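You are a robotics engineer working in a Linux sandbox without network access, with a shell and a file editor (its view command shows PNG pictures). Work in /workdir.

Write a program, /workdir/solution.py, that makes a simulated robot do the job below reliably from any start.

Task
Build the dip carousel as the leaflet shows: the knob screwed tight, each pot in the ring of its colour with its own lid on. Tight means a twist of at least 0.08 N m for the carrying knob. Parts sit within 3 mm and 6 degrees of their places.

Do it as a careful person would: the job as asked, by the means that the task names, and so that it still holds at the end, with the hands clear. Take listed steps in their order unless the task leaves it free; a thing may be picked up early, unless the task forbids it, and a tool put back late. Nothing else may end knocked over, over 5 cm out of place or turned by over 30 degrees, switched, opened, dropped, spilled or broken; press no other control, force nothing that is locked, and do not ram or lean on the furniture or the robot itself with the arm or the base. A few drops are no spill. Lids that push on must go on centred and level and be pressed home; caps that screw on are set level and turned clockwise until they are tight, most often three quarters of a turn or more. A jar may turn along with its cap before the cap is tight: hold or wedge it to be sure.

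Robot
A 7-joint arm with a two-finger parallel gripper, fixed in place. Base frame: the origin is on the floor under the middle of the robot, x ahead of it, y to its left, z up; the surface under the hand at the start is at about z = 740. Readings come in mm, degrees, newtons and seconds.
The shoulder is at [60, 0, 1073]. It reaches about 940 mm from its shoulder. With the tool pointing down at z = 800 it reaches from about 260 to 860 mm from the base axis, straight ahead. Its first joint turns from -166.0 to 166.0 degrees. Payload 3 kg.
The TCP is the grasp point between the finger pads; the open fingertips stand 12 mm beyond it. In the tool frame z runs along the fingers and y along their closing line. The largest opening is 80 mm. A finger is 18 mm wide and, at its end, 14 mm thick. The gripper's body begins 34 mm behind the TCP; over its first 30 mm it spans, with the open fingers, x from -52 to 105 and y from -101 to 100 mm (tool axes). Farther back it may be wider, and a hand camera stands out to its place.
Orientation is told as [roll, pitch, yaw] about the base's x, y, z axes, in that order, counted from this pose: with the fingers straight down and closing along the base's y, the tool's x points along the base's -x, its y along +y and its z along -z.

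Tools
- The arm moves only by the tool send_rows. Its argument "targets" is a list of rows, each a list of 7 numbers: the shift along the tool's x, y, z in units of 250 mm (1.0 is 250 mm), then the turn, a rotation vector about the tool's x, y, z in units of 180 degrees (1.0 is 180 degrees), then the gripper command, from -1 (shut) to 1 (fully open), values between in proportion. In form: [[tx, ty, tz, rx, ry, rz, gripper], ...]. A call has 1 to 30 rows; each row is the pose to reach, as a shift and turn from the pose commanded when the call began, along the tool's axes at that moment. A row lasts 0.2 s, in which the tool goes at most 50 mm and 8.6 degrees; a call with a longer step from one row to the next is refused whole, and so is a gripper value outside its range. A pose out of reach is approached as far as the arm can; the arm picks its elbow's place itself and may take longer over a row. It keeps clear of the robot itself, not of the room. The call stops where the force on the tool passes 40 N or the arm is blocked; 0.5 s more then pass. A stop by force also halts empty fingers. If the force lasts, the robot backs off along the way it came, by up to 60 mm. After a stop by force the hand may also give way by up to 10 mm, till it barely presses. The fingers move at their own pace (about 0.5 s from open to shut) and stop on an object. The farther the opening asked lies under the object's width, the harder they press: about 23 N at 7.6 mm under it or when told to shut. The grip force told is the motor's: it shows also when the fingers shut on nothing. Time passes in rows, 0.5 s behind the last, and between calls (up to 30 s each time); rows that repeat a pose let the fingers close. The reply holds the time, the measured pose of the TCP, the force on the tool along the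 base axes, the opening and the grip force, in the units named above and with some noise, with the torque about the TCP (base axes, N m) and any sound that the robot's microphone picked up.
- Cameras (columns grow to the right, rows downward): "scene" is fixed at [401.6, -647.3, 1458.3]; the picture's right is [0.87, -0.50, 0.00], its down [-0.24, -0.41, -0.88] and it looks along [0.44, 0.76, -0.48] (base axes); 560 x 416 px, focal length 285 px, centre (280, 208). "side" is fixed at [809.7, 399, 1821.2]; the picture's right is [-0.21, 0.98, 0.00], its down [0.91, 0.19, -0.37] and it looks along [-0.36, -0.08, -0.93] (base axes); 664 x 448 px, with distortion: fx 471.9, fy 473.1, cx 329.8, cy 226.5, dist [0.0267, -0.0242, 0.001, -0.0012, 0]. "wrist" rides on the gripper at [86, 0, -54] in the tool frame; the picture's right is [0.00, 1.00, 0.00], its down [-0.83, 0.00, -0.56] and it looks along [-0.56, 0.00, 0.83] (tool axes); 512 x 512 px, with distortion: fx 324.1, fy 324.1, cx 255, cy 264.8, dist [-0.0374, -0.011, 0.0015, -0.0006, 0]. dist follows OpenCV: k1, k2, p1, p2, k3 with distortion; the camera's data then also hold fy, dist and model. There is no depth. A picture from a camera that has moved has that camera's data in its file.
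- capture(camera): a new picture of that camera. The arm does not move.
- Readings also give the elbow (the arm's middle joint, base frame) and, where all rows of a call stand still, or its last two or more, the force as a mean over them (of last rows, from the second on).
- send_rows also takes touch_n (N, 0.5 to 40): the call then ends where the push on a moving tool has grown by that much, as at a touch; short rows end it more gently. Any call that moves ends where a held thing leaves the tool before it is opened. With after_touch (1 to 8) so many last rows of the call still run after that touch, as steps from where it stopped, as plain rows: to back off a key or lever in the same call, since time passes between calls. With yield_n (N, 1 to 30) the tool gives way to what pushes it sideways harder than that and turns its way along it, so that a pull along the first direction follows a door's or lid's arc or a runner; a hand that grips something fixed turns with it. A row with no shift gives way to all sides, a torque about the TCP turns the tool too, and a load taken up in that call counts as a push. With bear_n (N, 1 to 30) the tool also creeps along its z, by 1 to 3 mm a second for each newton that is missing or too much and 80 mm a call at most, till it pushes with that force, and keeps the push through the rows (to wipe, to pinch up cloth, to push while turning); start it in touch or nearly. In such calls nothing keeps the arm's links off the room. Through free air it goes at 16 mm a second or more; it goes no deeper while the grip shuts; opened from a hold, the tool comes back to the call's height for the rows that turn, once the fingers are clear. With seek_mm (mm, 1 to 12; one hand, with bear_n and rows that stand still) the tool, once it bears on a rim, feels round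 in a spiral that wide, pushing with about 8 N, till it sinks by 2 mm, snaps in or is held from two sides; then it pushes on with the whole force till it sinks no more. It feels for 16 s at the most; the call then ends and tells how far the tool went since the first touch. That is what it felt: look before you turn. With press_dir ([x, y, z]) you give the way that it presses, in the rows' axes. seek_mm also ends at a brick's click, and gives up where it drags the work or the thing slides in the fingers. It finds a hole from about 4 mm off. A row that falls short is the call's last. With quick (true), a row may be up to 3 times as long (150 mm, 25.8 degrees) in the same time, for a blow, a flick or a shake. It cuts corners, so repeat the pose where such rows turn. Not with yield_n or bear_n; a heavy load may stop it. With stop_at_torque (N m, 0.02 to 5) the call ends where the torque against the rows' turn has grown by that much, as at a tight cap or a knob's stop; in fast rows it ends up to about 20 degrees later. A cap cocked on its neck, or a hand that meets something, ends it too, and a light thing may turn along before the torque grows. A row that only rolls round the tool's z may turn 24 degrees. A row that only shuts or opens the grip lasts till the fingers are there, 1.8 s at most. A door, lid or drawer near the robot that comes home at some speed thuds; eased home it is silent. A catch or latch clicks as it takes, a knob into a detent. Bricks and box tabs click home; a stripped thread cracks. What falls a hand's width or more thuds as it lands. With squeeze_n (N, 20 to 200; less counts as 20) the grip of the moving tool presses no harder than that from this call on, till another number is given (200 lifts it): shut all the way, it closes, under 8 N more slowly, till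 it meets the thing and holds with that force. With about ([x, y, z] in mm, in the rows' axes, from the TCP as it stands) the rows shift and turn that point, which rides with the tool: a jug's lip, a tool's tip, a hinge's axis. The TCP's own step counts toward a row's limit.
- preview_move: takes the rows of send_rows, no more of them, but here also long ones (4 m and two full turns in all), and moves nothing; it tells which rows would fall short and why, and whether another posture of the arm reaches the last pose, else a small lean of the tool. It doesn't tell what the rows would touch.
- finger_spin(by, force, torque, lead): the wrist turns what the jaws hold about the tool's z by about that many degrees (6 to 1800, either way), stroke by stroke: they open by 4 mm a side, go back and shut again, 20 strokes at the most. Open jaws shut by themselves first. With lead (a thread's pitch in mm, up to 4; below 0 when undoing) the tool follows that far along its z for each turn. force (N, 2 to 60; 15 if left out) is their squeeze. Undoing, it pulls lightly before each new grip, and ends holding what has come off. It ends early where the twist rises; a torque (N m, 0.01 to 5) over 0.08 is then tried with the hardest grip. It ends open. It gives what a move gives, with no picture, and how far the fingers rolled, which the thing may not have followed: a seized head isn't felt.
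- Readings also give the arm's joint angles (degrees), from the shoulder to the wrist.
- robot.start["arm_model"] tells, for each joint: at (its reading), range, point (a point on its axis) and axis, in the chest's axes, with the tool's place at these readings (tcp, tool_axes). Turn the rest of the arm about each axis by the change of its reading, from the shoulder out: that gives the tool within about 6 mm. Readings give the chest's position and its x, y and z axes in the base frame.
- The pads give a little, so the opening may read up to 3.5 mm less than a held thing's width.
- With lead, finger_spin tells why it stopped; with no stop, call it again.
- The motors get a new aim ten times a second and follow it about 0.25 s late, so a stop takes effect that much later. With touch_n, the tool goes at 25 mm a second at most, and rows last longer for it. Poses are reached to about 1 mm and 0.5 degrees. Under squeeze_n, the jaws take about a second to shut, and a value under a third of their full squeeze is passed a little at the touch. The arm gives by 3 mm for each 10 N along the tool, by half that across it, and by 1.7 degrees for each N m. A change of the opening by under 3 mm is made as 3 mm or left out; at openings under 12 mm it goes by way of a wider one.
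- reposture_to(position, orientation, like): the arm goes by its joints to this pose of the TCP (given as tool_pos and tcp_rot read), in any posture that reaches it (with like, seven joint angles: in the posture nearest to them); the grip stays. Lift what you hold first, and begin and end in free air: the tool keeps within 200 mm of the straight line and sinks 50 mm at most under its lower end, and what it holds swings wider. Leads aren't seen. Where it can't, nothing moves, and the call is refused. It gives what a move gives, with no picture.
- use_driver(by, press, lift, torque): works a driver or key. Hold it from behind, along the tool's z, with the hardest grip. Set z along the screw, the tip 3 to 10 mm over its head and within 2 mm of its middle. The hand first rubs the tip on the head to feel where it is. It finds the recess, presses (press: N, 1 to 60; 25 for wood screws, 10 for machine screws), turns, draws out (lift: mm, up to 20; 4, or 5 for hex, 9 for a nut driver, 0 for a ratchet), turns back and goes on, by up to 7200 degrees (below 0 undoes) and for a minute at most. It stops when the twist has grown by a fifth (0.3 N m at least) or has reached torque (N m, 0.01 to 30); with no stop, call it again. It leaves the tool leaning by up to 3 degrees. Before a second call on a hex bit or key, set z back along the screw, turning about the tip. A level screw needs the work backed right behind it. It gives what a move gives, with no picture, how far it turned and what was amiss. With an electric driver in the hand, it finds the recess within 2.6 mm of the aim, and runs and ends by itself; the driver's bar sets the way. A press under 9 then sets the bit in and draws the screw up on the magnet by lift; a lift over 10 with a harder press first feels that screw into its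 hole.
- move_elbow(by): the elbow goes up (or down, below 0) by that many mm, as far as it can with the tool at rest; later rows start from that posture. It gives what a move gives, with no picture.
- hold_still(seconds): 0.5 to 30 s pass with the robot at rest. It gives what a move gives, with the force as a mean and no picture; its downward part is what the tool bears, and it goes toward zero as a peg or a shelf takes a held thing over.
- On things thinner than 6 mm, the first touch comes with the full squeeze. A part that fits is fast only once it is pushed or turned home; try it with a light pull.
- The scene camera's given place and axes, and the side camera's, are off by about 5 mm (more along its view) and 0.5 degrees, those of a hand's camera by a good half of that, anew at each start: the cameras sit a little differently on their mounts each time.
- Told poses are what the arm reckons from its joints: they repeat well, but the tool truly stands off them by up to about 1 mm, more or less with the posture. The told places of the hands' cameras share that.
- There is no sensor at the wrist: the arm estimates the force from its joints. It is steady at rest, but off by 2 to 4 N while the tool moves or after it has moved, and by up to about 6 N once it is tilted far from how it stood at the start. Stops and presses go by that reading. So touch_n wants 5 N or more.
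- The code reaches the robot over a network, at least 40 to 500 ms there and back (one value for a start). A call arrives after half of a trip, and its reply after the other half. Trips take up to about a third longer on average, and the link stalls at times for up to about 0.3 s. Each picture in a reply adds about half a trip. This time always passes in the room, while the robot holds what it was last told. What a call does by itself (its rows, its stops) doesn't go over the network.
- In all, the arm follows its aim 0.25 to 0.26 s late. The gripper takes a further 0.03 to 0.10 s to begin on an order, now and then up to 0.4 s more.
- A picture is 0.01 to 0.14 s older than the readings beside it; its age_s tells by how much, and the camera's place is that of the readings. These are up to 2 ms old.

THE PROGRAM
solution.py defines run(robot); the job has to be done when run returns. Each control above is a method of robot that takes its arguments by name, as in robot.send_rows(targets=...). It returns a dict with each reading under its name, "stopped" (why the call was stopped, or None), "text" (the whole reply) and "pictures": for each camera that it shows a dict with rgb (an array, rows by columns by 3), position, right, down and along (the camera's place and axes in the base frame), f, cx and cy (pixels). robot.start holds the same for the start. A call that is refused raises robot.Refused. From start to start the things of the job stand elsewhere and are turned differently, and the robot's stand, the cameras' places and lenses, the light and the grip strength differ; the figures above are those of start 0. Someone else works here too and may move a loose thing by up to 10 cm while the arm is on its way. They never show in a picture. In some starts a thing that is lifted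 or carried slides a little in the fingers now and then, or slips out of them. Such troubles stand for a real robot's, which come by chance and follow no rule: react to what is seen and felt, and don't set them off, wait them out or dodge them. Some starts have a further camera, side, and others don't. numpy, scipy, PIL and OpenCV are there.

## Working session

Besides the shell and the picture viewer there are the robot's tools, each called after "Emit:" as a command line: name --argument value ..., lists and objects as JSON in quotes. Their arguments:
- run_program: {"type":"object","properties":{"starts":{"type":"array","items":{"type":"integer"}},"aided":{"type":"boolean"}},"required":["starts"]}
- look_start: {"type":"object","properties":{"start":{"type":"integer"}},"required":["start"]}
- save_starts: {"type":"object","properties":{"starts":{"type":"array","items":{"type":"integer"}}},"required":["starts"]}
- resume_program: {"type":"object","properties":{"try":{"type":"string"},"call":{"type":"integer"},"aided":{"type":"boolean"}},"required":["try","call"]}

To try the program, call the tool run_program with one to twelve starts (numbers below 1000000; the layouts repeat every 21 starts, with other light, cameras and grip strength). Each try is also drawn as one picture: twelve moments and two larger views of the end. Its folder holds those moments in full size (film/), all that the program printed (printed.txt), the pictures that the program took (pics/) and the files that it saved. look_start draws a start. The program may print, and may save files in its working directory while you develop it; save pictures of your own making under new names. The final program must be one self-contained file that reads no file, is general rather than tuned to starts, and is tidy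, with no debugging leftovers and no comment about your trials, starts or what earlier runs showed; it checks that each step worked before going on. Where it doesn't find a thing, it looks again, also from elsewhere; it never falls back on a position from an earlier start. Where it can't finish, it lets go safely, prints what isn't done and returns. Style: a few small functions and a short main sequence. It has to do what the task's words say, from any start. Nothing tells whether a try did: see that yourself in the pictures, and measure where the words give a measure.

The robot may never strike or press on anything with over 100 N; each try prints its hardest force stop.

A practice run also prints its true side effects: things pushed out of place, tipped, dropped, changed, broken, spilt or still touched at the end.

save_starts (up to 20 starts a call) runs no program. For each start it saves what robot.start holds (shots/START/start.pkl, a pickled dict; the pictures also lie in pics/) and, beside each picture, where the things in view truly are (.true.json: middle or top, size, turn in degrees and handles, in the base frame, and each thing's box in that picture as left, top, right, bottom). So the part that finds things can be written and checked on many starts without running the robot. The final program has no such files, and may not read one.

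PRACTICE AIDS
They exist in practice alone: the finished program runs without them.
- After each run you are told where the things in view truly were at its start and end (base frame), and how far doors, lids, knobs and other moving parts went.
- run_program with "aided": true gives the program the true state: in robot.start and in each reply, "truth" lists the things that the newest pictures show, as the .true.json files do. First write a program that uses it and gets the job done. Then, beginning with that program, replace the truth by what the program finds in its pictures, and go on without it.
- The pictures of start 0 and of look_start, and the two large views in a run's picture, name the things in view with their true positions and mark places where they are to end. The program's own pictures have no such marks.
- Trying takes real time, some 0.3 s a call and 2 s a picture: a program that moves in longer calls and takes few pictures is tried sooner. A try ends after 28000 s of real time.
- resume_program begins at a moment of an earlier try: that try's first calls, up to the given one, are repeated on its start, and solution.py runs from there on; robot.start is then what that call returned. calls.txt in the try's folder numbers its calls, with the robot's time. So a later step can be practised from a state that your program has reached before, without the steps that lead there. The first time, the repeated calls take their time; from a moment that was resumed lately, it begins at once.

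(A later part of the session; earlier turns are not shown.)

```bash
cd /workdir && cat src/40_vision.py
```

```text
# ---------------------------------------------------------------- seeing

NO_COLUMNS = np.zeros((0, 5))
CLEAR = 0.3     # the least support with which a part counts as seen
CHANCE = 0.22   # the support that a misplaced outline may gather
GREY = 0.23     # the strongest tint that the light gives to something grey


class Camera:
    """The wrist camera: its told place on the tool, and what is learnt about it from the foot."""

    def __init__(self, picture, arm):
        self.place = (np.array(picture["position"]) - arm.pos) @ arm.axes
        axes = np.stack([picture["right"], picture["down"], picture["along"]], 1)
        self.axes = Rotation.from_matrix(arm.axes.T @ axes).as_matrix()
        self.mount = np.zeros(6)   # shift and turn against its told place
        self.white = np.zeros(3)   # the marble's colour, as logarithms


def finger_boxes(opening):
    """The fingers as boxes (low corner, high corner) in the tool frame."""
    half = opening / 2
    right = [((-9.5, half, -9), (9.5, half + 14.5, 12)),
             ((-10.5, half + 8, -19), (10.5, half + 21, -9)),
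             ((-11, half + 10, -35), (11, half + 27, -19))]
    return right + [((a[0], -b[1], a[2]), (b[0], -a[1], b[2])) for a, b in right]


def box_points(low, high, spacing=np.inf):
    """A lattice of points on the faces of a box, corners included."""
    ticks = [np.linspace(a, b, int((b - a) / spacing) + 2) for a, b in zip(low, high)]
    points = np.stack(np.meshgrid(*ticks), -1).reshape(-1, 3)
    return points[(np.isclose(points, low) | np.isclose(points, high)).any(1)]


class View:
    """One wrist picture without distortion."""

    def __init__(self, picture, arm, camera):
        self.camera = camera
        self.told_eye, self.told_axes = arm.pos + arm.axes @ camera.place, arm.axes @ camera.axes
        self.lens = np.array([[picture["f"], 0, picture["cx"]],
                              [0, picture.get("fy", picture["f"]), picture["cy"]], [0, 0, 1]])
        rgb = np.asarray(picture["rgb"], np.float32)
        size = rgb.shape[1::-1]
        maps = cv2.initUndistortRectifyMap(self.lens, np.array(picture.get("dist", [0.0] * 5), float), None,
                                           self.lens, size, cv2.CV_32FC1)
        straight = cv2.remap(rgb, *maps, cv2.INTER_CUBIC, borderMode=cv2.BORDER_REPLICATE)
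        self.rgb = cv2.GaussianBlur(np.clip(straight, 0, 255), (0, 0), 0.7)
        self.grain = float(np.median(np.linalg.norm(self.rgb[:, 2:] - self.rgb[:, :-2], axis=2)))
        self.valid = np.zeros(rgb.shape[:2], np.uint8)
        self.valid[3:-3, 3:-3] = 1
        margin = 1.0 if camera.mount.any() else 4.0
        for low, high in finger_boxes(arm.width):
            corners = box_points(np.subtract(low, margin), np.add(high, margin))
            self.paint(self.valid, corners @ arm.axes.T + arm.pos, 0)

    @property
    def eye(self):
        return self.told_eye + self.told_axes @ self.camera.mount[:3]

    @property
    def axes(self):
        return self.told_axes @ cv2.Rodrigues(self.camera.mount[3:])[0]

    def project(self, points):
        rays = (points - self.eye) @ self.axes @ self.lens.T
        return rays[..., :2] / np.maximum(rays[..., 2:], 1e-3)

    def paint(self, image, points, value):
        """Fills the convex hull of the points' pictures."""
        if ((points - self.eye) @ self.axes[:, 2]).min() > 5:
            cv2.fillConvexPoly(image, cv2.convexHull(np.round(self.project(points)).astype(np.int32)), value)

    def shows(self, pixels):
        column, row = np.clip(np.round(pixels), 0, np.array(self.valid.shape[::-1]) - 1).astype(int).T
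        return self.valid[row, column] > 0

    def frames(self, part):
        """Whether some of the part may be in the picture."""
        ray = (part.centre - self.eye) @ self.axes
        return ray[2] > 0 and np.abs(ray[:2]).max() < 0.8 * ray[2] + 1.3 * part.shape.radius

    def sample(self, pixels):
        pixels = pixels.astype(np.float32)
        return cv2.remap(self.rgb, pixels[..., 0], pixels[..., 1], cv2.INTER_LINEAR)

    def onto(self, image, grid, z):
        """The image as it lies on the level plane at height z."""
        plane = np.array([[grid.cell, 0, grid.corner[0]], [0, grid.cell, grid.corner[1]], [0, 0, z]], float)
        plane[:, 2] -= self.eye
        mapping = self.lens @ self.axes.T @ plane
        flat = cv2.warpPerspective(image, mapping, grid.size, flags=cv2.INTER_LINEAR | cv2.WARP_INVERSE_MAP)
        depth = mapping[2, 0] * np.arange(grid.size[0]) + mapping[2, 1] * np.arange(grid.size[1])[:, None]
        flat[depth + mapping[2, 2] < 1] = 0
        return flat

    def edges(self, part, reach, blockers):
        """For each point of the outline: its normal in the picture, the way to the edge there, and its clarity."""
        points, tangents = outline(part, self.eye)
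        pixels = self.project(points)
        keep = self.shows(pixels) & ~hidden(points, self.eye, blockers)
        if keep.sum() < 8:
            return None
        points, pixels = points[keep], pixels[keep]
        along = unit(self.project(points + 0.1 * tangents[keep]) - pixels)
        normals = along[:, ::-1] * [1, -1]
        steps = np.arange(-reach - 1.5, reach + 1.6, 0.5)
        across = pixels[:, None] + normals[:, None] * steps[:, None]
        ahead, behind = self.sample(across + along[:, None]), self.sample(across - along[:, None])
        values = (ahead + behind + self.sample(across)) / 3
        slope = np.linalg.norm(values[:, 4:] - values[:, :-4], axis=2)
        skew = np.linalg.norm(ahead - behind, axis=2)[:, 2:-2]
        floor = 1.5 * self.grain + 0.06 * values.mean((1, 2))[:, None]
        clarity = slope**2 / (slope**2 + 4 * skew**2 + floor**2)
        peaks = (slope[:, 1:-1] >= slope[:, 2:]) & (slope[:, 1:-1] > slope[:, :-2])
        merit = peaks * clarity[:, 1:-1] * np.exp(-(steps[3:-3] / reach)**2)
        rows, best = np.arange(len(points)), merit.argmax(1)
        left, middle, right = (slope[rows, best + i] for i in range(3))
        offsets = steps[3:-3][best] + 0.25 * np.clip((left - right) / np.minimum(left - 2 * middle + right, -1e-6), -1, 1)
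        return points, normals, offsets, clarity[rows, best + 1] * peaks[rows, best]


@dataclass
class Grid:
    """A raster over the table; columns run along x and rows along y."""
    corner: np.ndarray
    size: tuple
    cell: float

    @staticmethod
    def around(centre, half, cell):
        count = int(2 * half / cell) + 1
        return Grid(np.array(centre[:2]) - half, (count, count), cell)

    def point(self, column, row, z):
        return at_height(self.corner + self.cell * np.array([column, row]), z)


def fit(views, part, freedom, reaches=(5, 3, 2), blockers=NO_COLUMNS, frame=np.eye(3), calibrate=False):
    """The part moved so that its outline meets the pictures' edges.

    freedom: how far it is expected to be off, in shifts along and turns about the axes of `frame`.
    With calibrate, the camera's mount is corrected too.
    """
    views = [view for view in views if view.frames(part)]
    spread = np.array([*freedom[:3], *np.radians(freedom[3:]), *np.multiply([4, 4, 4, 0.01, 0.01, 0.01], calibrate)])
    moved = np.zeros(12)
    for reach in reaches:
        rows, offsets, weights = [], [], []
        for view in views:
            found = view.edges(part, reach, blockers)
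            if found is None:
                continue
            points, normals, offset, clarity = found
            local = (points - view.eye) @ view.axes
            slope = np.c_[normals, -(normals * local[:, :2]).sum(1) / local[:, 2]] * view.lens[0, 0] / local[:, 2:]
            pull = slope @ view.axes.T
            rows.append(np.c_[pull @ frame, np.cross(points - part.centre, pull) @ frame,
                              -slope, -np.cross(local, slope)])
            offsets.append(offset)
            weights.append(clarity**2)
        if not rows:
            break
        rows, offsets, weights = np.concatenate(rows) * spread, np.concatenate(offsets), np.concatenate(weights)
        step = np.zeros(12)
        for scale in (reach, reach / 2, reach / 4, reach / 4):
            weight = 0.3 * weights / (1 + ((offsets - rows @ step) / scale)**2)**2
            step = np.linalg.solve((rows.T * weight) @ rows + np.eye(12), rows.T @ (weight * offsets) - moved)
        moved += step
        step = step * spread
        part = part.turned(frame @ step[3:6], part.centre + frame @ step[:3])
        views[0].camera.mount += step[6:]
    return rated(views, part, blockers)


def rated(views, part, blockers=NO_COLUMNS):
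    """The part with the support and the evidence that the pictures' edges give it."""
    found = [edges for edges in (view.edges(part, 1.5, blockers) for view in views) if edges is not None]
    hits = np.concatenate([[]] + [clarity * np.exp(-(offsets / 1.5)**2) for _, _, offsets, clarity in found])
    return replace(part, support=hits.sum() / (len(hits) + 10), evidence=(hits - CHANCE).sum())


def colours_at(views, points, blockers=NO_COLUMNS):
    """The logarithms of the colours in which the views show the points."""
    colours = [np.zeros((0, 3))]
    for view in views:
        pixels = view.project(points)
        keep = view.shows(pixels) & ~hidden(points, view.eye, blockers)
        if keep.any():
            colours.append(np.log(view.sample(pixels[None, keep])[0] + 8))
    return np.concatenate(colours)


def chroma(colours):
    """Colours without their brightness: the direction is the hue, the length its strength."""
    return colours @ np.array([[1, 0], [-0.5, 0.866], [-0.5, -0.866]], np.float32)


def tint_of(views, part, blockers=NO_COLUMNS):
    profile = np.array(part.shape.profile, float)
    middles = [(r, z) for r, z in (profile + np.roll(profile, -1, 0)) / 2 if r > part.shape.radius / 2]
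    points = np.concatenate([circle(r, z)[::3] for r, z in middles]) @ part.frame.T + part.pos
    colours = colours_at(views, points, blockers)
    return np.median(chroma(colours - views[0].camera.white), 0) if len(colours) else np.zeros(2)


def painted(views, part, blockers=NO_COLUMNS):
    """The part under the name that its colour gives it; None where no such part has that colour."""
    if part.kind == "foot":
        return part
    finishes, tint = FINISHES.get(part.kind), tint_of(views, part, blockers)
    if finishes is None:
        return part if np.linalg.norm(tint) < GREY else None
    colour = min(HUES if part.kind == "knob" else COLOURS, key=lambda name: abs(wrap(HUES[name] - bearing_of(tint))))
    if np.linalg.norm(tint) < 0.15 or colour not in finishes:
        return None
    return replace(part, colour=colour if finishes is COLOURS else "")


def edge_field(views, grid, z):
    """On the plane at height z: the doubled direction of the edges, weighted by how well the views agree."""
    total, count = np.zeros((*grid.size[::-1], 2), np.float32), np.full(grid.size[::-1], 0.3, np.float32)
    for view in views:
        valid = cv2.erode(view.onto(view.valid, grid, z), np.ones((3, 3), np.uint8))
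        x, y, wide, tall = cv2.boundingRect(valid)
        if not wide:
            continue
        window = Grid(grid.corner + grid.cell * np.array([x, y]), (wide, tall), grid.cell)
        blur = 0.4 * grid.cell * view.lens[0, 0] / max(view.eye[2] - z, 60)
        flat = view.onto(np.log(cv2.GaussianBlur(view.rgb, (0, 0), blur) + 20), window, z)
        dx, dy = (cv2.Sobel(flat, -1, *order, scale=0.25) for order in ((1, 0), (0, 1)))
        xx, yy, xy = (np.einsum("ijk,ijk->ij", a, b) for a, b in ((dx, dx), (dy, dy), (dx, dy)))
        crop = np.s_[y:y + tall, x:x + wide]
        total[crop] += np.stack([xx - yy, 2 * xy], -1) * (valid[crop] / (xx + yy + 0.01))[..., None]
        count[crop] += valid[crop]
    return total / count[..., None]


def contours(part):
    """The part's edges as seen from above, as closed polygons, each at about one height."""
    rims = [part.shape.profile[i] for i in part.shape.rims]
    if abs(part.axis[2]) > 0.5:
        low = min(z * part.axis[2] for _, z in rims)
        return [circle(r, z) @ part.frame.T + part.pos for r, z in rims if r > 10 or z * part.axis[2] > low]
    across = unit(np.cross(UP, part.axis))
    return [part.pos + np.array([z * part.axis + side * r * across for side in (1, -1) for r, z in rims[::side]])]


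def resemblance(edges, polygon, cell):
    """For each cell of an edge field: how well the polygon, put there, lies along the edges."""
    half = int(np.abs(polygon[:, :2]).max() / cell) + 2
    kernel = np.zeros((2 * half + 1, 2 * half + 1, 2), np.float32)
    for start, end in zip(polygon, np.roll(polygon, -1, 0)):
        side = np.linalg.norm(end - start)
        cells = np.round(np.linspace(start, end, int(side) + 1, endpoint=False) / cell + half).astype(int)
        np.add.at(kernel, (cells[:, 1], cells[:, 0]), -heading(2 * bearing_of(end - start))[:2] * side / len(cells))
    kernel /= np.linalg.norm(kernel, axis=2).sum()
    return sum(cv2.filter2D(np.ascontiguousarray(edges[..., i]), -1, kernel[..., i]) for i in (0, 1))


def matches(views, grid, model, fields):
    """Scores and copies of the model at the places where its contours meet the edges."""
    model, scores = replace(model, pos=model.pos - at_height(model.centre, 0)), []
    for polygon in contours(model):
        z = 2 * round(polygon[:, 2].mean() / 2)
        if z not in fields:
            fields[z] = edge_field(views, grid, z)
        scores.append(resemblance(fields[z], polygon, grid.cell))
    score = np.mean(scores, 0)
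    rows, columns = np.nonzero((score == cv2.dilate(score, np.ones((7, 7), np.uint8))) & (score > 0.15))
    return [(score[row, column], replace(model, pos=model.pos + grid.point(column, row, 0)))
            for row, column in zip(rows, columns)]


def likeliest(scored, count):
    return [part for _, part in sorted(scored, key=lambda pair: -pair[0])[:count]]


def clearest(parts):
    return max(parts, key=lambda part: part.support)


def refind(views, part, span, freedom, blockers=NO_COLUMNS):
    """The part, looked for within span of its last place."""
    grid = Grid.around(part.centre, span + part.shape.radius + 8, 1.5)
    near = [(score, guess) for score, guess in matches(views, grid, part, {})
            if np.linalg.norm(guess.centre - part.centre) < span]
    return clearest(fit(views, guess, freedom, (6, 4, 3, 2), blockers) for guess in [part] + likeliest(near, 3))


def proposals(views, grid, kind, lean, level, fields, count):
    """The likeliest places of a part of that kind, lying with that lean on that level."""
    models = [Part(kind, np.zeros(3), turn("yz", [lean, angle])).resting(np.zeros(3), level)
              for angle in (range(0, 360, 20) if lean % 180 else [0])]
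    return likeliest([pair for model in models for pair in matches(views, grid, model, fields)], count)


def best_attested(parts):
    return sorted((part for part in parts if part.support > CLEAR), key=lambda part: -part.merit)


def stands_free(views, part, blockers):
    """Whether the bare table shows round the part."""
    colours = colours_at(views, circle(part.shape.radius + 14)[::4] + at_height(part.centre, TABLE), blockers)
    return len(colours) > 0 and np.median(np.linalg.norm(chroma(colours - views[0].camera.white), axis=1)) < GREY


def candidates(views, grid, stances, blockers):
    """What may be parts on the table in the given stances (kind, lean), the best attested first."""
    fields = {}
    guesses = [painted(views, guess, blockers) for kind, lean in stances
               for guess in proposals(views, grid, kind, lean, TABLE, fields, 24)]
    return best_attested(fit(views, guess, (5, 5, 0, 0, 0, 15), blockers=blockers) for guess in guesses if guess)


def variants(part):
    """Other ways in which a roughly fitted part may really lie."""
    turns = [10 * heading(angle) for angle in range(0, 360, 45)]
    if 50 < part.lean < 160:
        turns = [angle * UP for angle in range(0, 360, 30)]
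        part = part.turned(np.radians(part.stance - part.lean) * unit(np.cross(UP, part.axis)), part.centre)
    return [part.turned(np.radians(rotation), part.centre + shift * part.axis)
            for rotation, shift in product(turns, (-6, 0, 6))]


def tumbled(views, grid, name, blockers):
    """What may be the named part in any stance and on top of anything, the best attested first."""
    def fitted(guesses, count):
        rough = [fit(views, guess, (5, 5, 6, 15, 15, 15), (7, 5, 4), blockers) for guess in guesses
                 if getattr(painted(views, guess, blockers), "name", None) == name]
        return [fit(views, part, (3, 3, 3, 10, 10, 10), (4, 3, 3, 2, 2, 2), blockers)
                for part in sorted(rough, key=lambda part: -part.evidence)[:count]]

    model, fields, places = part_named(name), {}, []
    found = fitted([replace(guess, colour=model.colour) for level in TABLE + np.arange(0, 130, 12)
                    for lean in model.shape.stances
                    for guess in proposals(views, grid, model.kind, lean, level, fields, 8)], 20)
    for _ in range(5):
        fresh = [part for part in found if all(np.linalg.norm(part.centre - place) > 3 for place in places)]
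        for part in sorted(fresh, key=lambda part: -part.evidence)[:1]:
            places.append(part.centre)
            found += fitted(variants(part), 4)
    return best_attested(found)


def find_rings(views, turntable, blockers):
    """The turntable's five rings by colour."""
    def rings(angle):
        places = [RING_CIRCLE * heading(angle + 72 * i) + 9 * UP for i in range(5)]
        return [Part("ring", place).carried(turntable.pos, turntable.frame) for place in places]

    angle = max(np.arange(0, 72, 1.2), key=lambda a: sum(rated(views, ring, blockers).support for ring in rings(a)))
    found = [fit(views, ring, (1.5, 1.5, 1.5, 0, 0, 0), (3, 2), blockers) for ring in rings(angle)]
    angles = [wrap(bearing_of((ring.pos - turntable.pos) @ turntable.frame) - 72 * i, angle) for i, ring in enumerate(found)]
    angle = np.average(angles, weights=[ring.support**2 + 1e-6 for ring in found])
    hues = np.array([bearing_of(tint_of(views, ring, blockers)) for ring in found])
    _, order = linear_sum_assignment(np.abs(wrap(np.array([HUES[c] for c in COLOURS])[:, None] - hues)))
    return {colour: replace(rings(angle)[i], support=found[i].support) for colour, i in zip(COLOURS, order)}
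```

```bash
cd /workdir && cat src/60_job.py
```

```text
# ---------------------------------------------------------------- finding things

BOTH_SIDES = ((-85, -10), (85, -10))
ALL_SIDES = ((-85, 10), (0, 25), (85, -15), (175, 0))


class Job:
    """The robot and what it knows of the table."""

    def __init__(self, robot):
        self.robot, self.arm = robot, Arm(robot)
        self.mishaps = (Setback, robot.Refused, ValueError, cv2.error)
        self.camera = Camera(robot.start["pictures"]["wrist"], self.arm)
        self.foot = self.clutter = None
        self.loose, self.seated, self.rings = {}, {}, {}
        self.lost = {}                              # where parts were last known to be
        self.first_views, self.first_parts = [], []
        self.load = None                            # the held part, in the tool's frame
        self.tight = False
        self.snags = []                             # the poses in which steps with the present part have failed
        self.shifts = cycle((0, 8, -8))             # so that each survey looks from other places

    def known(self, without=None):
        return [part for part in (self.foot, *self.loose.values(), *self.seated.values()) if part.name != without]

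    def room(self, without=None):
        return Room(self.clutter, columns_of(self.known(without)), self.snags)

    def spots(self):
        """Places that are known to be on the table."""
        return [(a.centre + b.centre) / 2 for a, b in combinations_with_replacement(self.first_parts, 2)]

    def look(self, *poses):
        """Views from the poses, or from here."""
        views = []
            if pose is not None:
                self.arm.unwind()
                self.arm.move(pose)
            views.append(View(self.robot.capture(camera="wrist")["pictures"]["wrist"], self.arm, self.camera))
        return views

    def travel(self, goal):
        """Goes to the goal, clear of everything known; the last stretch is felt for where there is little room."""
        arm, room = self.arm, self.room()
        if self.load is None:
            arm.unwind()
        way = room.route(arm.pose, goal, arm.opening, self.load)
        if room.margins(goal, arm.opening)[1] > 25:
            return arm.move(*way)
        arm.move(*way[:-1])
        if arm.feel(goal, 15, step=5):
            raise Setback("the hand met something on its way down")

    def holds(self):
        return self.load is not None and self.arm.opening == 0 and -5 < self.arm.width - girth(self.load) < 2.5

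    def held(self):
        return self.load.carried(self.arm.pos, self.arm.axes)

    def seat(self, name):
        """The part as it is to stand."""
        part = part_named(name)
        under = self.foot
        if part.colour:
            under = self.rings[part.colour] if part.kind == "pot" else self.seated[f"{part.colour} pot"]
        return replace(part, pos=at_height(under.pos, TABLE + SEAT_HEIGHTS[part.kind]))

    def done(self, name):
        return name in self.seated and (self.tight or name != "knob")


def viewpoint(target, yaw, tilt, distance):
    """The pose in which the camera looks at the target from that far."""
    camera = np.array([86.0, 0, -54]) + distance * np.array([-0.56, 0, 0.83])
    return Pose(target - tool_axes(yaw, tilt) @ camera, yaw, tilt).within_reach()


def lookouts(radius, angles, tilt):
    return [Pose(polar(radius, angle, LOOKOUT), angle, tilt) for angle in angles]


def look_around(job, target, sides):
    """Views of the target from these sides (yaw, tilt), each from as near as there is room."""
    views, room = [], job.room()
    for yaw, tilt in sides if job.arm.pose.yaw < azimuth(job.arm.pos) + 45 else sides[::-1]:
        poses = [viewpoint(target, azimuth(target) + yaw, tilt, distance) for distance in (270, 330, 390, 450)]
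        job.travel(next((pose for pose in poses if room.free(pose, job.arm.opening)), poses[-1]))
        views += job.look()
    return views


def calibrate(job, foot):
    """Looks at the foot from all sides, to learn its place and the camera's error. Returns the views."""
    target, ahead = foot.pos + 60 * UP, azimuth(foot.pos)
    job.camera.mount[:] = 0
    views = job.look(*(viewpoint(target, ahead + yaw, tilt, 230) for yaw, tilt in ALL_SIDES))
    rough, tries = refind(views[1:2], foot, 30, (10, 10, 0, 0, 0, 0)), []
    for depth in range(-12, 13, 3):   # the rims of the foot's chamfer are easily mistaken for each other
        job.camera.mount[2] = depth
        rough = fit(views, rough, (10, 10, 0, 0, 0, 0), (5, 3, 2, 2, 2) if tries else (12, 8, 5, 3, 2, 2), calibrate=True)
        tries.append((rough, job.camera.mount.copy()))
    foot, job.camera.mount = max(tries, key=lambda pair: pair[0].support)
    dbg("calib", foot.pos, job.camera.mount[:3], np.degrees(job.camera.mount[3:]), job.camera.place, Rotation.from_matrix(job.camera.axes).as_rotvec(degrees=True), [rated([view], foot).support for view in views])  #dbg
    if min(rated([view], foot).support for view in views) < CLEAR:
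        raise Setback("the foot is not where it seemed to be")
    job.foot = foot
    job.camera.white = np.median(colours_at(views, foot.pos + circle(50, 26)), 0)
    return views


def find_foot(job):
    views = []
    for pose in lookouts(400, (30, 0, 60, -30, 90, -60), 5):
        job.arm.rise(LOOKOUT)
        views += job.look(pose)
        found = candidates(views, Grid.around(polar(300, 0, 0), 900, 4.0), [("foot", 0)], NO_COLUMNS)
        if found:
            with suppress(Setback):
                return calibrate(job, found[0])
            views.clear()
    raise Setback("the foot was not found")


def stranger(job, part):
    """Whether what looks a little like a part is some other thing, which has stood there from the beginning."""
    before = rated(job.first_views, part)
    return before.support > CHANCE and before.merit < 100 and not any(part.overlaps(old) for old in job.first_parts)


def echo(job, views, part, blockers=NO_COLUMNS):
    """Whether what looks like a part is a known one, which the pictures show better. An open pot resembles a lid."""
    twins = [other for other in job.known() if other is not job.foot
             and np.linalg.norm(other.centre - part.centre) < (35 if other.colour == part.colour != "" else 10)]
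    dbg("   twin", part.support, [rated(views, other, blockers).support for other in twins]) if twins and part.support > 0.3 else 0  #dbg
    return any(rated(views, other, blockers).support > part.support + 0.06 for other in twins)


def scan(job, views, stances):
    """What may be parts on the table, the best attested first."""
    fixed = [job.foot, *job.seated.values()]
    grid, blockers = Grid.around(polar(500, azimuth(job.foot.pos), 0), 720, 2.5), columns_of(fixed)
    return [part for part in candidates(views, grid, stances, blockers) if part.merit > 25 and not stranger(job, part)
            and stands_free(views, part, blockers) and not any(part.overlaps(other) for other in fixed)]


def survey(job, views=()):
    """Looks over the whole table and notes the loose parts. Returns the views."""
    ahead = azimuth(job.foot.pos) + next(job.shifts)
    wanted = [name for name in ORDER if name not in job.seated]
    stances = [(kind, lean) for kind, lean in STANCES if any(name.endswith(kind) for name in wanted)]
    job.arm.rise(LOOKOUT)
    job.arm.opening = 80.0
    views = [*views, *job.look(*lookouts(420, ahead + np.linspace(40, -44, 4), 5),
                               *lookouts(620, ahead + np.linspace(-45, 30, 5), 10),
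                               *lookouts(700, ahead + np.linspace(20, -55, 4), 0),
                               *lookouts(470, ahead + np.linspace(-70, 50, 5), 25))]
    job.lost.update({name: part.centre for name, part in job.loose.items()})
    job.loose = {}
    for part in scan(job, views, stances):
        if part.name in wanted and not any(part.overlaps(other) for other in job.loose.values()):
            job.loose.setdefault(part.name, part)
    dbg("survey", *(f"{name}:{part.support:.2f}*{part.merit:.0f}" + f"/{part.lean:.0f}" * int(part.lean > 5) for name, part in job.loose.items()), "missing", set(wanted) - set(job.loose))  #dbg
    return views


def get_bearings(job):
    """Finds the foot, the parts and whatever else stands on the table."""
    job.first_views = survey(job, find_foot(job))
    job.first_parts = job.known()
    job.clutter = Clutter(job.first_views, job.first_parts, job.foot)


def find(job, name):
    """Finds a part that has been moved or has fallen: first over the whole table, then from close by."""
    model, places = part_named(name), [job.lost.get(name, job.foot.centre)]
    views = survey(job)
    job.loose.pop(name, None)
    for part in scan(job, views, [(model.kind, lean) for lean in model.shape.stances]):
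        if part.name == name and not any(part.overlaps(other) for other in job.known()):
            places = [part.centre] + places * int(np.linalg.norm((part.centre - places[0])[:2]) > 110)
            break
    found = []
    for place in places:
        views = look_around(job, at_height(place, TABLE + 30), ALL_SIDES)
        seen = tumbled(views, Grid.around(place, 130 + model.shape.radius, 2.0), name, columns_of(job.known()))
        found += [part for part in seen if part.merit > 15 and not stranger(job, part) and not echo(job, views, part)]
    dbg_found(job, name, found)  #dbg
    if not found:
        raise Setback(f"the {name} was not found")
    part = best_attested(found)[0]
    if not accept(job, part):
        job.loose[name] = part.settled() if part.bottom < TABLE + 2.5 and abs(part.lean - part.stance) < 5 else part


def confirm(job, name):
    """Checks from here that the part is still where it was. Returns its exact place."""
    views, old = job.look(), job.loose.pop(name)
    job.lost[name], blockers = old.centre, columns_of(job.known())
    part = refind(views, old, 25, (5, 5, 0, 0, 0, 15), blockers)
    if name == "turntable":
        rings = tuple(ring.seen_from(part.pos, part.frame) for ring in find_rings(views, part, blockers).values())
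        part = rated(views, replace(part, rings=rings), blockers)
    dbg("confirm", name, part.support, part.centre - old.centre, truth_gap(part))  #dbg
    if part.support < CLEAR or getattr(painted(views, part, blockers), "name", None) != name:
        raise Setback(f"the {name} is not where it was")
    return part


def check_load(job, views):
    """Finds how the part lies in the jaws now: it may have slid or swivelled between them, or rolled."""
    held, closing = job.held(), job.arm.axes[:, 1]
    frame = np.stack([np.cross(closing, held.axis), closing, held.axis], 1)
    swivel, rolls = min(200 / held.shape.radius, 8), (-8, -4, 0, 4, 8) if held.rings else (0,)
    guesses = [held.turned(frame @ np.radians([0, angle, roll]), held.centre + job.arm.axes @ [x, 0, z])
               for x, z, angle, roll in product(range(-6, 7, 3), range(-2, 8, 3), (-swivel, 0, swivel), rolls)]
    moved = clearest(fit(views, guess, (3, 0.3, 3, 0.3, 5, 5), (6, 4, 3, 2), frame=frame) for guess in guesses)
    still = fit(views, held, (0.4, 0.3, 0.4, 0.3, 0.5, 1), (3, 2), frame=frame)
    dbg_load(job, still, moved)  #dbg
    if max(moved.support, still.support) < CLEAR:
        raise Setback(f"the {held.name} lies askew in the jaws")
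    if moved.support > 1.25 * still.support + 0.06:
        job.load = moved.seen_from(job.arm.pos, job.arm.axes)


def track_foot(job, views, blockers, least):
    """Follows the carousel if it has been moved by at least that far. Returns whether it has."""
    base = job.seated.get("turntable", job.foot)
    blockers = columns_of([part for part in (*blockers, *job.seated.values()) if part.pos[2] > base.pos[2]])
    seen = refind(views, base, 120, (5, 5, 0, 0, 0, 0), blockers)
    shift = seen.pos - base.pos
    dbg("   foot", shift, seen.support, rated(views, base, blockers).support) if np.linalg.norm(shift) > 1.5 else 0  #dbg
    if np.linalg.norm(shift) < least or seen.support < max(CLEAR, 1.3 * rated(views, base, blockers).support):
        return False
    for part in (job.foot, *job.seated.values(), *job.rings.values()):
        part.pos = part.pos + shift
    return True


def look_at_carousel(job, expected=()):
    """Looks at the carousel from two sides and updates the places of its parts. Returns the views."""
    views = look_around(job, job.foot.pos + 60 * UP, BOTH_SIDES)
    track_foot(job, views, expected, 2)
    if "turntable" in job.seated:
        turntable = job.seated["turntable"]
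        rings = find_rings(views, turntable, columns_of([p for p in (*expected, *job.seated.values()) if p is not turntable]))
        dbg("rings", bearing_of(rings["red"].pos - job.foot.pos), [ring.support for ring in rings.values()])  #dbg
        if np.median([ring.support for ring in rings.values()]) < CLEAR:
            raise Setback("the turntable's rings can't be made out")
        for part in job.seated.values():
            if part.colour:
                part.pos = part.pos + rings[part.colour].pos - job.rings[part.colour].pos
        job.rings = rings
    return views


def accept(job, part):
    """Counts a seen part as seated if it stands in its place. Returns whether it does."""
    seat = job.seat(part.name)
    lowest = TIGHT_KNOB if part.kind == "knob" else seat.pos[2]
    if (part.support < CLEAR or part.lean > 5 or np.linalg.norm((part.pos - seat.pos)[:2]) > 3.5
            or not lowest - 2.8 < part.pos[2] < seat.pos[2] + 2.8):
        return False
    seat.pos = at_height((part if part.colour else seat).pos, (part if part.kind == "knob" else seat).pos[2])
    job.seated[part.name] = seat
    return True


def sits(job, name, views=None):
    """Whether the pictures show the part in its place."""
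    job.seated.pop(name, None)
    views = views or look_at_carousel(job, [job.seat(name)])
    seat = job.seat(name)
    above = columns_of([part for part in job.seated.values() if part.kind != "turntable" and part.centre[2] > seat.pos[2]])
    heights = np.linspace(TIGHT_KNOB, seat.pos[2], 3) if name == "knob" else seat.pos[2:]
    part = clearest(fit(views, replace(seat, pos=at_height(seat.pos, z)), (2, 2, 3, 5, 5, 0), blockers=above) for z in heights)
    dbg("inspect", name, part.support, part.pos - seat.pos, part.lean, truth_of(name))  #dbg
    return not echo(job, views, part, above) and accept(job, part)


# ---------------------------------------------------------------- handling things

HOVER = 60.0   # above a grasp
PROBES = [(0, 0), (1.8, 0), (-1.8, 0), (3.6, 0), (-3.6, 0), (0, 1.8), (0, -1.8), (5.4, 0), (-5.4, 0)]


def centred(load):
    """The load as the closing jaws align it."""
    axis = unit(load.axis * ([0, 1, 0] if endwise(load) else [1, 0, 1]))
    return load.turned(np.cross(load.axis, axis), load.centre * [1, 0, 1])


def pick(job, name, grasp):
    arm, old = job.arm, job.loose[name]
    dbg("pick", name, "yaw-az", wrap(grasp.yaw - azimuth(grasp.pos)), "tilt", grasp.tilt, "r", radius_of(grasp.pos))  #dbg
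    arm.opening = opening_for(grasp.holding(old))
    job.travel(grasp.raised(HOVER))
    part = confirm(job, name)
    twist = wrap(bearing_of(part.axis) - bearing_of(old.axis)) if 8 < part.lean < 172 else 0
    grasp = Pose(part.centre + turn("z", twist) @ (grasp.pos - old.centre), grasp.yaw + twist, grasp.tilt)
    arm.move(grasp.raised(HOVER - 15))
    if arm.feel(grasp, 10, step=5):
        raise Setback(f"the hand met something on its way to the {name}")
    arm.jaws(0)
    dbg("grip", arm.width, arm.pos - grasp.pos, "q", arm.reply["joint angles"], grasp.posture()[3:])  #dbg
    job.load = centred(part.seen_from(arm.pos, arm.axes))
    if not job.holds():
        raise Setback(f"the jaws did not close on the {name}")
    arm.move(grasp.raised(HOVER))


def let_go(job):
    """Opens the jaws and draws the hand up."""
    load, job.load = job.load, None
    job.lost[load.name] = load.carried(job.arm.pos, job.arm.axes).centre
    job.arm.jaws(max(opening_for(load), job.arm.width + SLACK))
    job.arm.rise(min(job.arm.pos[2] + HOVER, LOOKOUT))


def park(job):
    """Puts the held part on a free spot of the table."""
    pose, part = best_parking(job.room(), job.load, job.spots())
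    if pose is None:
        raise Setback(f"there is no free spot for the {job.load.name}")
    job.travel(pose.raised(HOVER))
    job.arm.move(pose.raised(15))
    job.arm.feel(pose.raised(-4), 7, step=3)
    dbg("parked", part.centre, part.lean, pose.tilt, job.arm.pos - pose.pos)  #dbg
    rest = part.settled()
    if job.holds() and rest is not None and abs(rest.lean - part.lean) < 10:
        job.loose[part.name] = rest
    let_go(job)


def lower_into(job, seat, yaw):
    """Lowers the load through its seat's mouth; where it stands on the rim, it tries a little to the side."""
    arm, mouth, end = job.arm, MOUTHS.get(seat.kind, ROD_TOP), release_height(seat, job.load)
    for ahead, aside in PROBES:
        place = seat.pos + ahead * heading(yaw) + aside * heading(yaw + 90)
        pose = seating_pose(job.load, at_height(place, mouth), yaw)
        arm.move(pose.raised(5))
        arm.feel(pose.raised(end - mouth - 4 * (end == seat.pos[2])), 8, step=3)
        depth = mouth - job.held().pos[2]
        dbg("down", seat.name, (ahead, aside), "yaw-az", wrap(pose.yaw - azimuth(pose.pos)), "tilt", pose.tilt, "above end", mouth - depth - end, arm.reply["contact_force"], "q", arm.reply["joint angles"], pose.posture()[3:], truth_of(seat.name))  #dbg
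        if not job.holds():
            raise Setback(f"the {seat.name} slipped out")
        if depth > min((mouth - end) / 2 - 0.5, 6):
            return
    raise Setback(f"the {seat.name} does not go in")


def start_thread(job):
    """Turns the knob about its own axis, so that its thread takes."""
    start = job.arm.pose
    place = job.load.carried(start.pos, start.axes).pos
    job.arm.follow([seating_pose(job.load, place, start.yaw - angle) for angle in range(3, FIRST_TURN + 1, 3)])
    dbg("turned", job.arm.reply["stopped"], job.arm.reply["contact_force"], truth_of("knob"))  #dbg


def place(job, name):
    seat = job.seat(name)
    cost, yaw = best_seating(job.room(), job.load, seat)
    if cost == np.inf:
        raise Setback(f"the {name} can't be seated as it is held")
    job.travel(seating_pose(job.load, at_height(seat.pos, MOUTHS.get(seat.kind, ROD_TOP) + 20), yaw))
    views = job.look()
    check_load(job, views)
    if track_foot(job, views, [job.held()], 5):
        raise Setback("the carousel has been moved")
    lower_into(job, seat, yaw)
    if name == "knob":
        start_thread(job)
    let_go(job)


def parking_grasp(job, part, seating_cost, limit):
    """The grasp with which to move the part on the table first, if that makes its way cheaper than the limit."""
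    room = job.room(part.name)
    cost, grasp = best_grasp(room, part, lambda load: parking_tilts(load)[0][0])
    if grasp is None or limit == np.inf:
        return grasp
    parked = best_parking(room, grasp.holding(part), job.spots())[1]
    rest = parked and parked.settled()
    return grasp if rest and cost + best_grasp(room, rest, seating_cost)[0] < limit else None


def draw_near(job):
    """Takes the turntable by one of its rings and slides it towards the robot."""
    arm, room, part = job.arm, job.room("turntable"), job.loose["turntable"]
    rings = find_rings(look_around(job, part.centre, BOTH_SIDES), part, room.columns).values()
    ring, *others = sorted(rings, key=lambda ring: radius_of(ring.pos))
    hub = part.columns()[1:2]
    grasp = best_grasp(replace(room, columns=np.r_[room.columns, columns_of(others), hub]), ring, lambda load: 0)[1]
    if grasp is None:
        return make_room(job, "turntable")
    shifts = [far * heading(azimuth(part.pos) + side) for far in range(30, 111, 10) for side in range(120, 241, 15)]
    shift = min(shifts, key=lambda shift: max(radius_of(part.pos + shift) - 830, 0)
                + max(room.spot_cost(part.pos + share * shift, part.shape.radius) for share in (0.5, 1)))
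    dbg("draw", shift, wrap(grasp.yaw - azimuth(grasp.pos)), grasp.tilt, ring.support)  #dbg
    opening = arm.opening = opening_for(grasp.holding(ring))
    job.travel(grasp.raised(HOVER))
    grasp = replace(grasp, pos=grasp.pos + confirm(job, "turntable").pos - part.pos)
    if not arm.feel(grasp, 10, step=5):
        arm.jaws(0)
        arm.feel(replace(grasp, pos=grasp.pos + shift), 20)
        dbg("drawn", arm.width, arm.reply["stopped"], arm.reply["contact_force"], truth_of("turntable"))  #dbg
        job.loose["turntable"] = replace(part, pos=part.pos + (arm.pos - grasp.pos) * [1, 1, 0])
        arm.jaws(opening)
    arm.rise(arm.pos[2] + HOVER)


def make_room(job, name):
    """Moves away a loose part that lies close to the named one."""
    part = job.loose[name]
    for other in sorted(job.loose.values(), key=lambda other: np.linalg.norm(other.centre - part.centre))[1:]:
        if np.linalg.norm(other.centre - part.centre) < other.shape.radius + part.shape.radius + 45:
            grasp = parking_grasp(job, other, None, np.inf)
            if grasp is not None:
                pick(job, other.name, grasp)
                return park(job)
    job.lost[name] = job.loose.pop(name).centre
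    raise Setback(f"there is no room to take the {name}")


def bring(job, name):
    """Carries the part to its seat or, where it lies too awkwardly for that, to a better place on the table."""
    def seating_cost(load):
        return best_seating(room, load, job.seat(name))[0]

    part, room = job.loose[name], job.room(name)
    cost, grasp = best_grasp(room, part, seating_cost)
    detour = parking_grasp(job, part, seating_cost, cost - 25) if cost > 45 else None
    dbg("costs", name, cost, detour is not None)  #dbg
    if detour is not None:
        pick(job, name, detour)
        park(job)
    elif grasp is not None:
        pick(job, name, grasp)
        place(job, name)
    elif name == "turntable":
        draw_near(job)
    else:
        make_room(job, name)


def at_knob(job):
    """Brings the open jaws round the knob on the rod. Returns their pose."""
    knob = job.seated["knob"]
    grasp = grasp_pose(knob, azimuth(knob.pos) + 45, 0)
    job.arm.opening = opening_for(grasp.holding(knob))
    job.travel(grasp.raised(HOVER))
    if job.arm.feel(grasp, 10):
        raise Setback("the hand met something on its way to the knob")
    return grasp


def spin_knob(job):
    """Runs the knob down its thread. Returns whether it came to a stop."""
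    arm, grasp = job.arm, at_knob(job)
    lowest = TIGHT_KNOB + SHAPES["knob"].stances[0] - 1
    for _ in range(6):
        arm.note(job.robot.finger_spin(by=540, force=25, torque=0.2, lead=PITCH))
        dbg("spin", arm.reply["stopped"], arm.pos, arm.pose.yaw, arm.pose.tilt, arm.width, truth_of("knob"))  #dbg
        if arm.reply["stopped"]:
            return True
        arm.move(replace(grasp.at(max(arm.pos[2], lowest)), yaw=arm.pose.yaw))
    return False


def screw_knob(job):
    """Screws the knob down and twists it tight. One that sticks before it is down is backed off instead."""
    arm = job.arm
    stopped = spin_knob(job)
    if not sits(job, "knob"):
        raise Setback("the knob has come off the rod")
    grasp = at_knob(job)
    try:
        if job.seated["knob"].pos[2] < TIGHT_KNOB + 1.5:
            arm.jaws(0)
            arm.follow([replace(grasp, yaw=grasp.yaw - angle) for angle in range(2, 61, 2)], stop_at_torque=0.3)
            dbg("tighten", arm.reply["stopped"], arm.pose.yaw - grasp.yaw, arm.reply["ft_torque"], truth_of("knob"))  #dbg
            job.tight = "torque" in (arm.reply["stopped"] or "")
        elif stopped:
            arm.note(job.robot.finger_spin(by=-360, force=25, lead=-PITCH))
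    finally:
        arm.jaws(opening_for(grasp.holding(job.seated["knob"])))
    arm.rise(arm.pos[2] + HOVER)


def free_hand(job):
    """After a setback: parks a part that is still held, and looks whether the carousel is as it was."""
    if job.holds():
        park(job)
        look_at_carousel(job)
    elif job.load is not None:
        let_go(job)


def mount(job, name):
    """Brings one part to its place, step by step and anew after each setback. Returns whether that worked."""
    job.snags = []
    for _ in range(16):
        if job.done(name):
            return True
        try:
            free_hand(job)
            if name in job.loose:
                bring(job, name)
            elif name in job.seated:
                screw_knob(job)
            elif not sits(job, name):
                find(job, name)
        except job.mishaps as why:
            print(why)
            job.snags.append(job.arm.pose)
            dbg_scene(job, name)  #dbg
    return job.done(name)


def review(job):
    """Looks whether the lids, and so the pots, are still in their places. Returns whether all are."""
    views = look_at_carousel(job)
    for colour in COLOURS:
        if not sits(job, f"{colour} lid", views):
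            sits(job, f"{colour} pot", views)
    return all(map(job.done, ORDER))


def retire(job):
    """Leaves the hand empty and clear of everything."""
    for _ in range(3):
        with suppress(*job.mishaps):
            free_hand(job)
            return job.arm.rise(LOOKOUT)


def run(robot):
    job = Job(robot)
    try:
        get_bearings(job)
        for _ in range(3):
            if not all(mount(job, name) for name in ORDER) or review(job):
                break
    except job.mishaps as why:
        print(why)
    retire(job)
    left = [name for name in ORDER if not job.done(name)]
    print(f"Not done: {', '.join(left)}." if left else "The carousel is built.")
```

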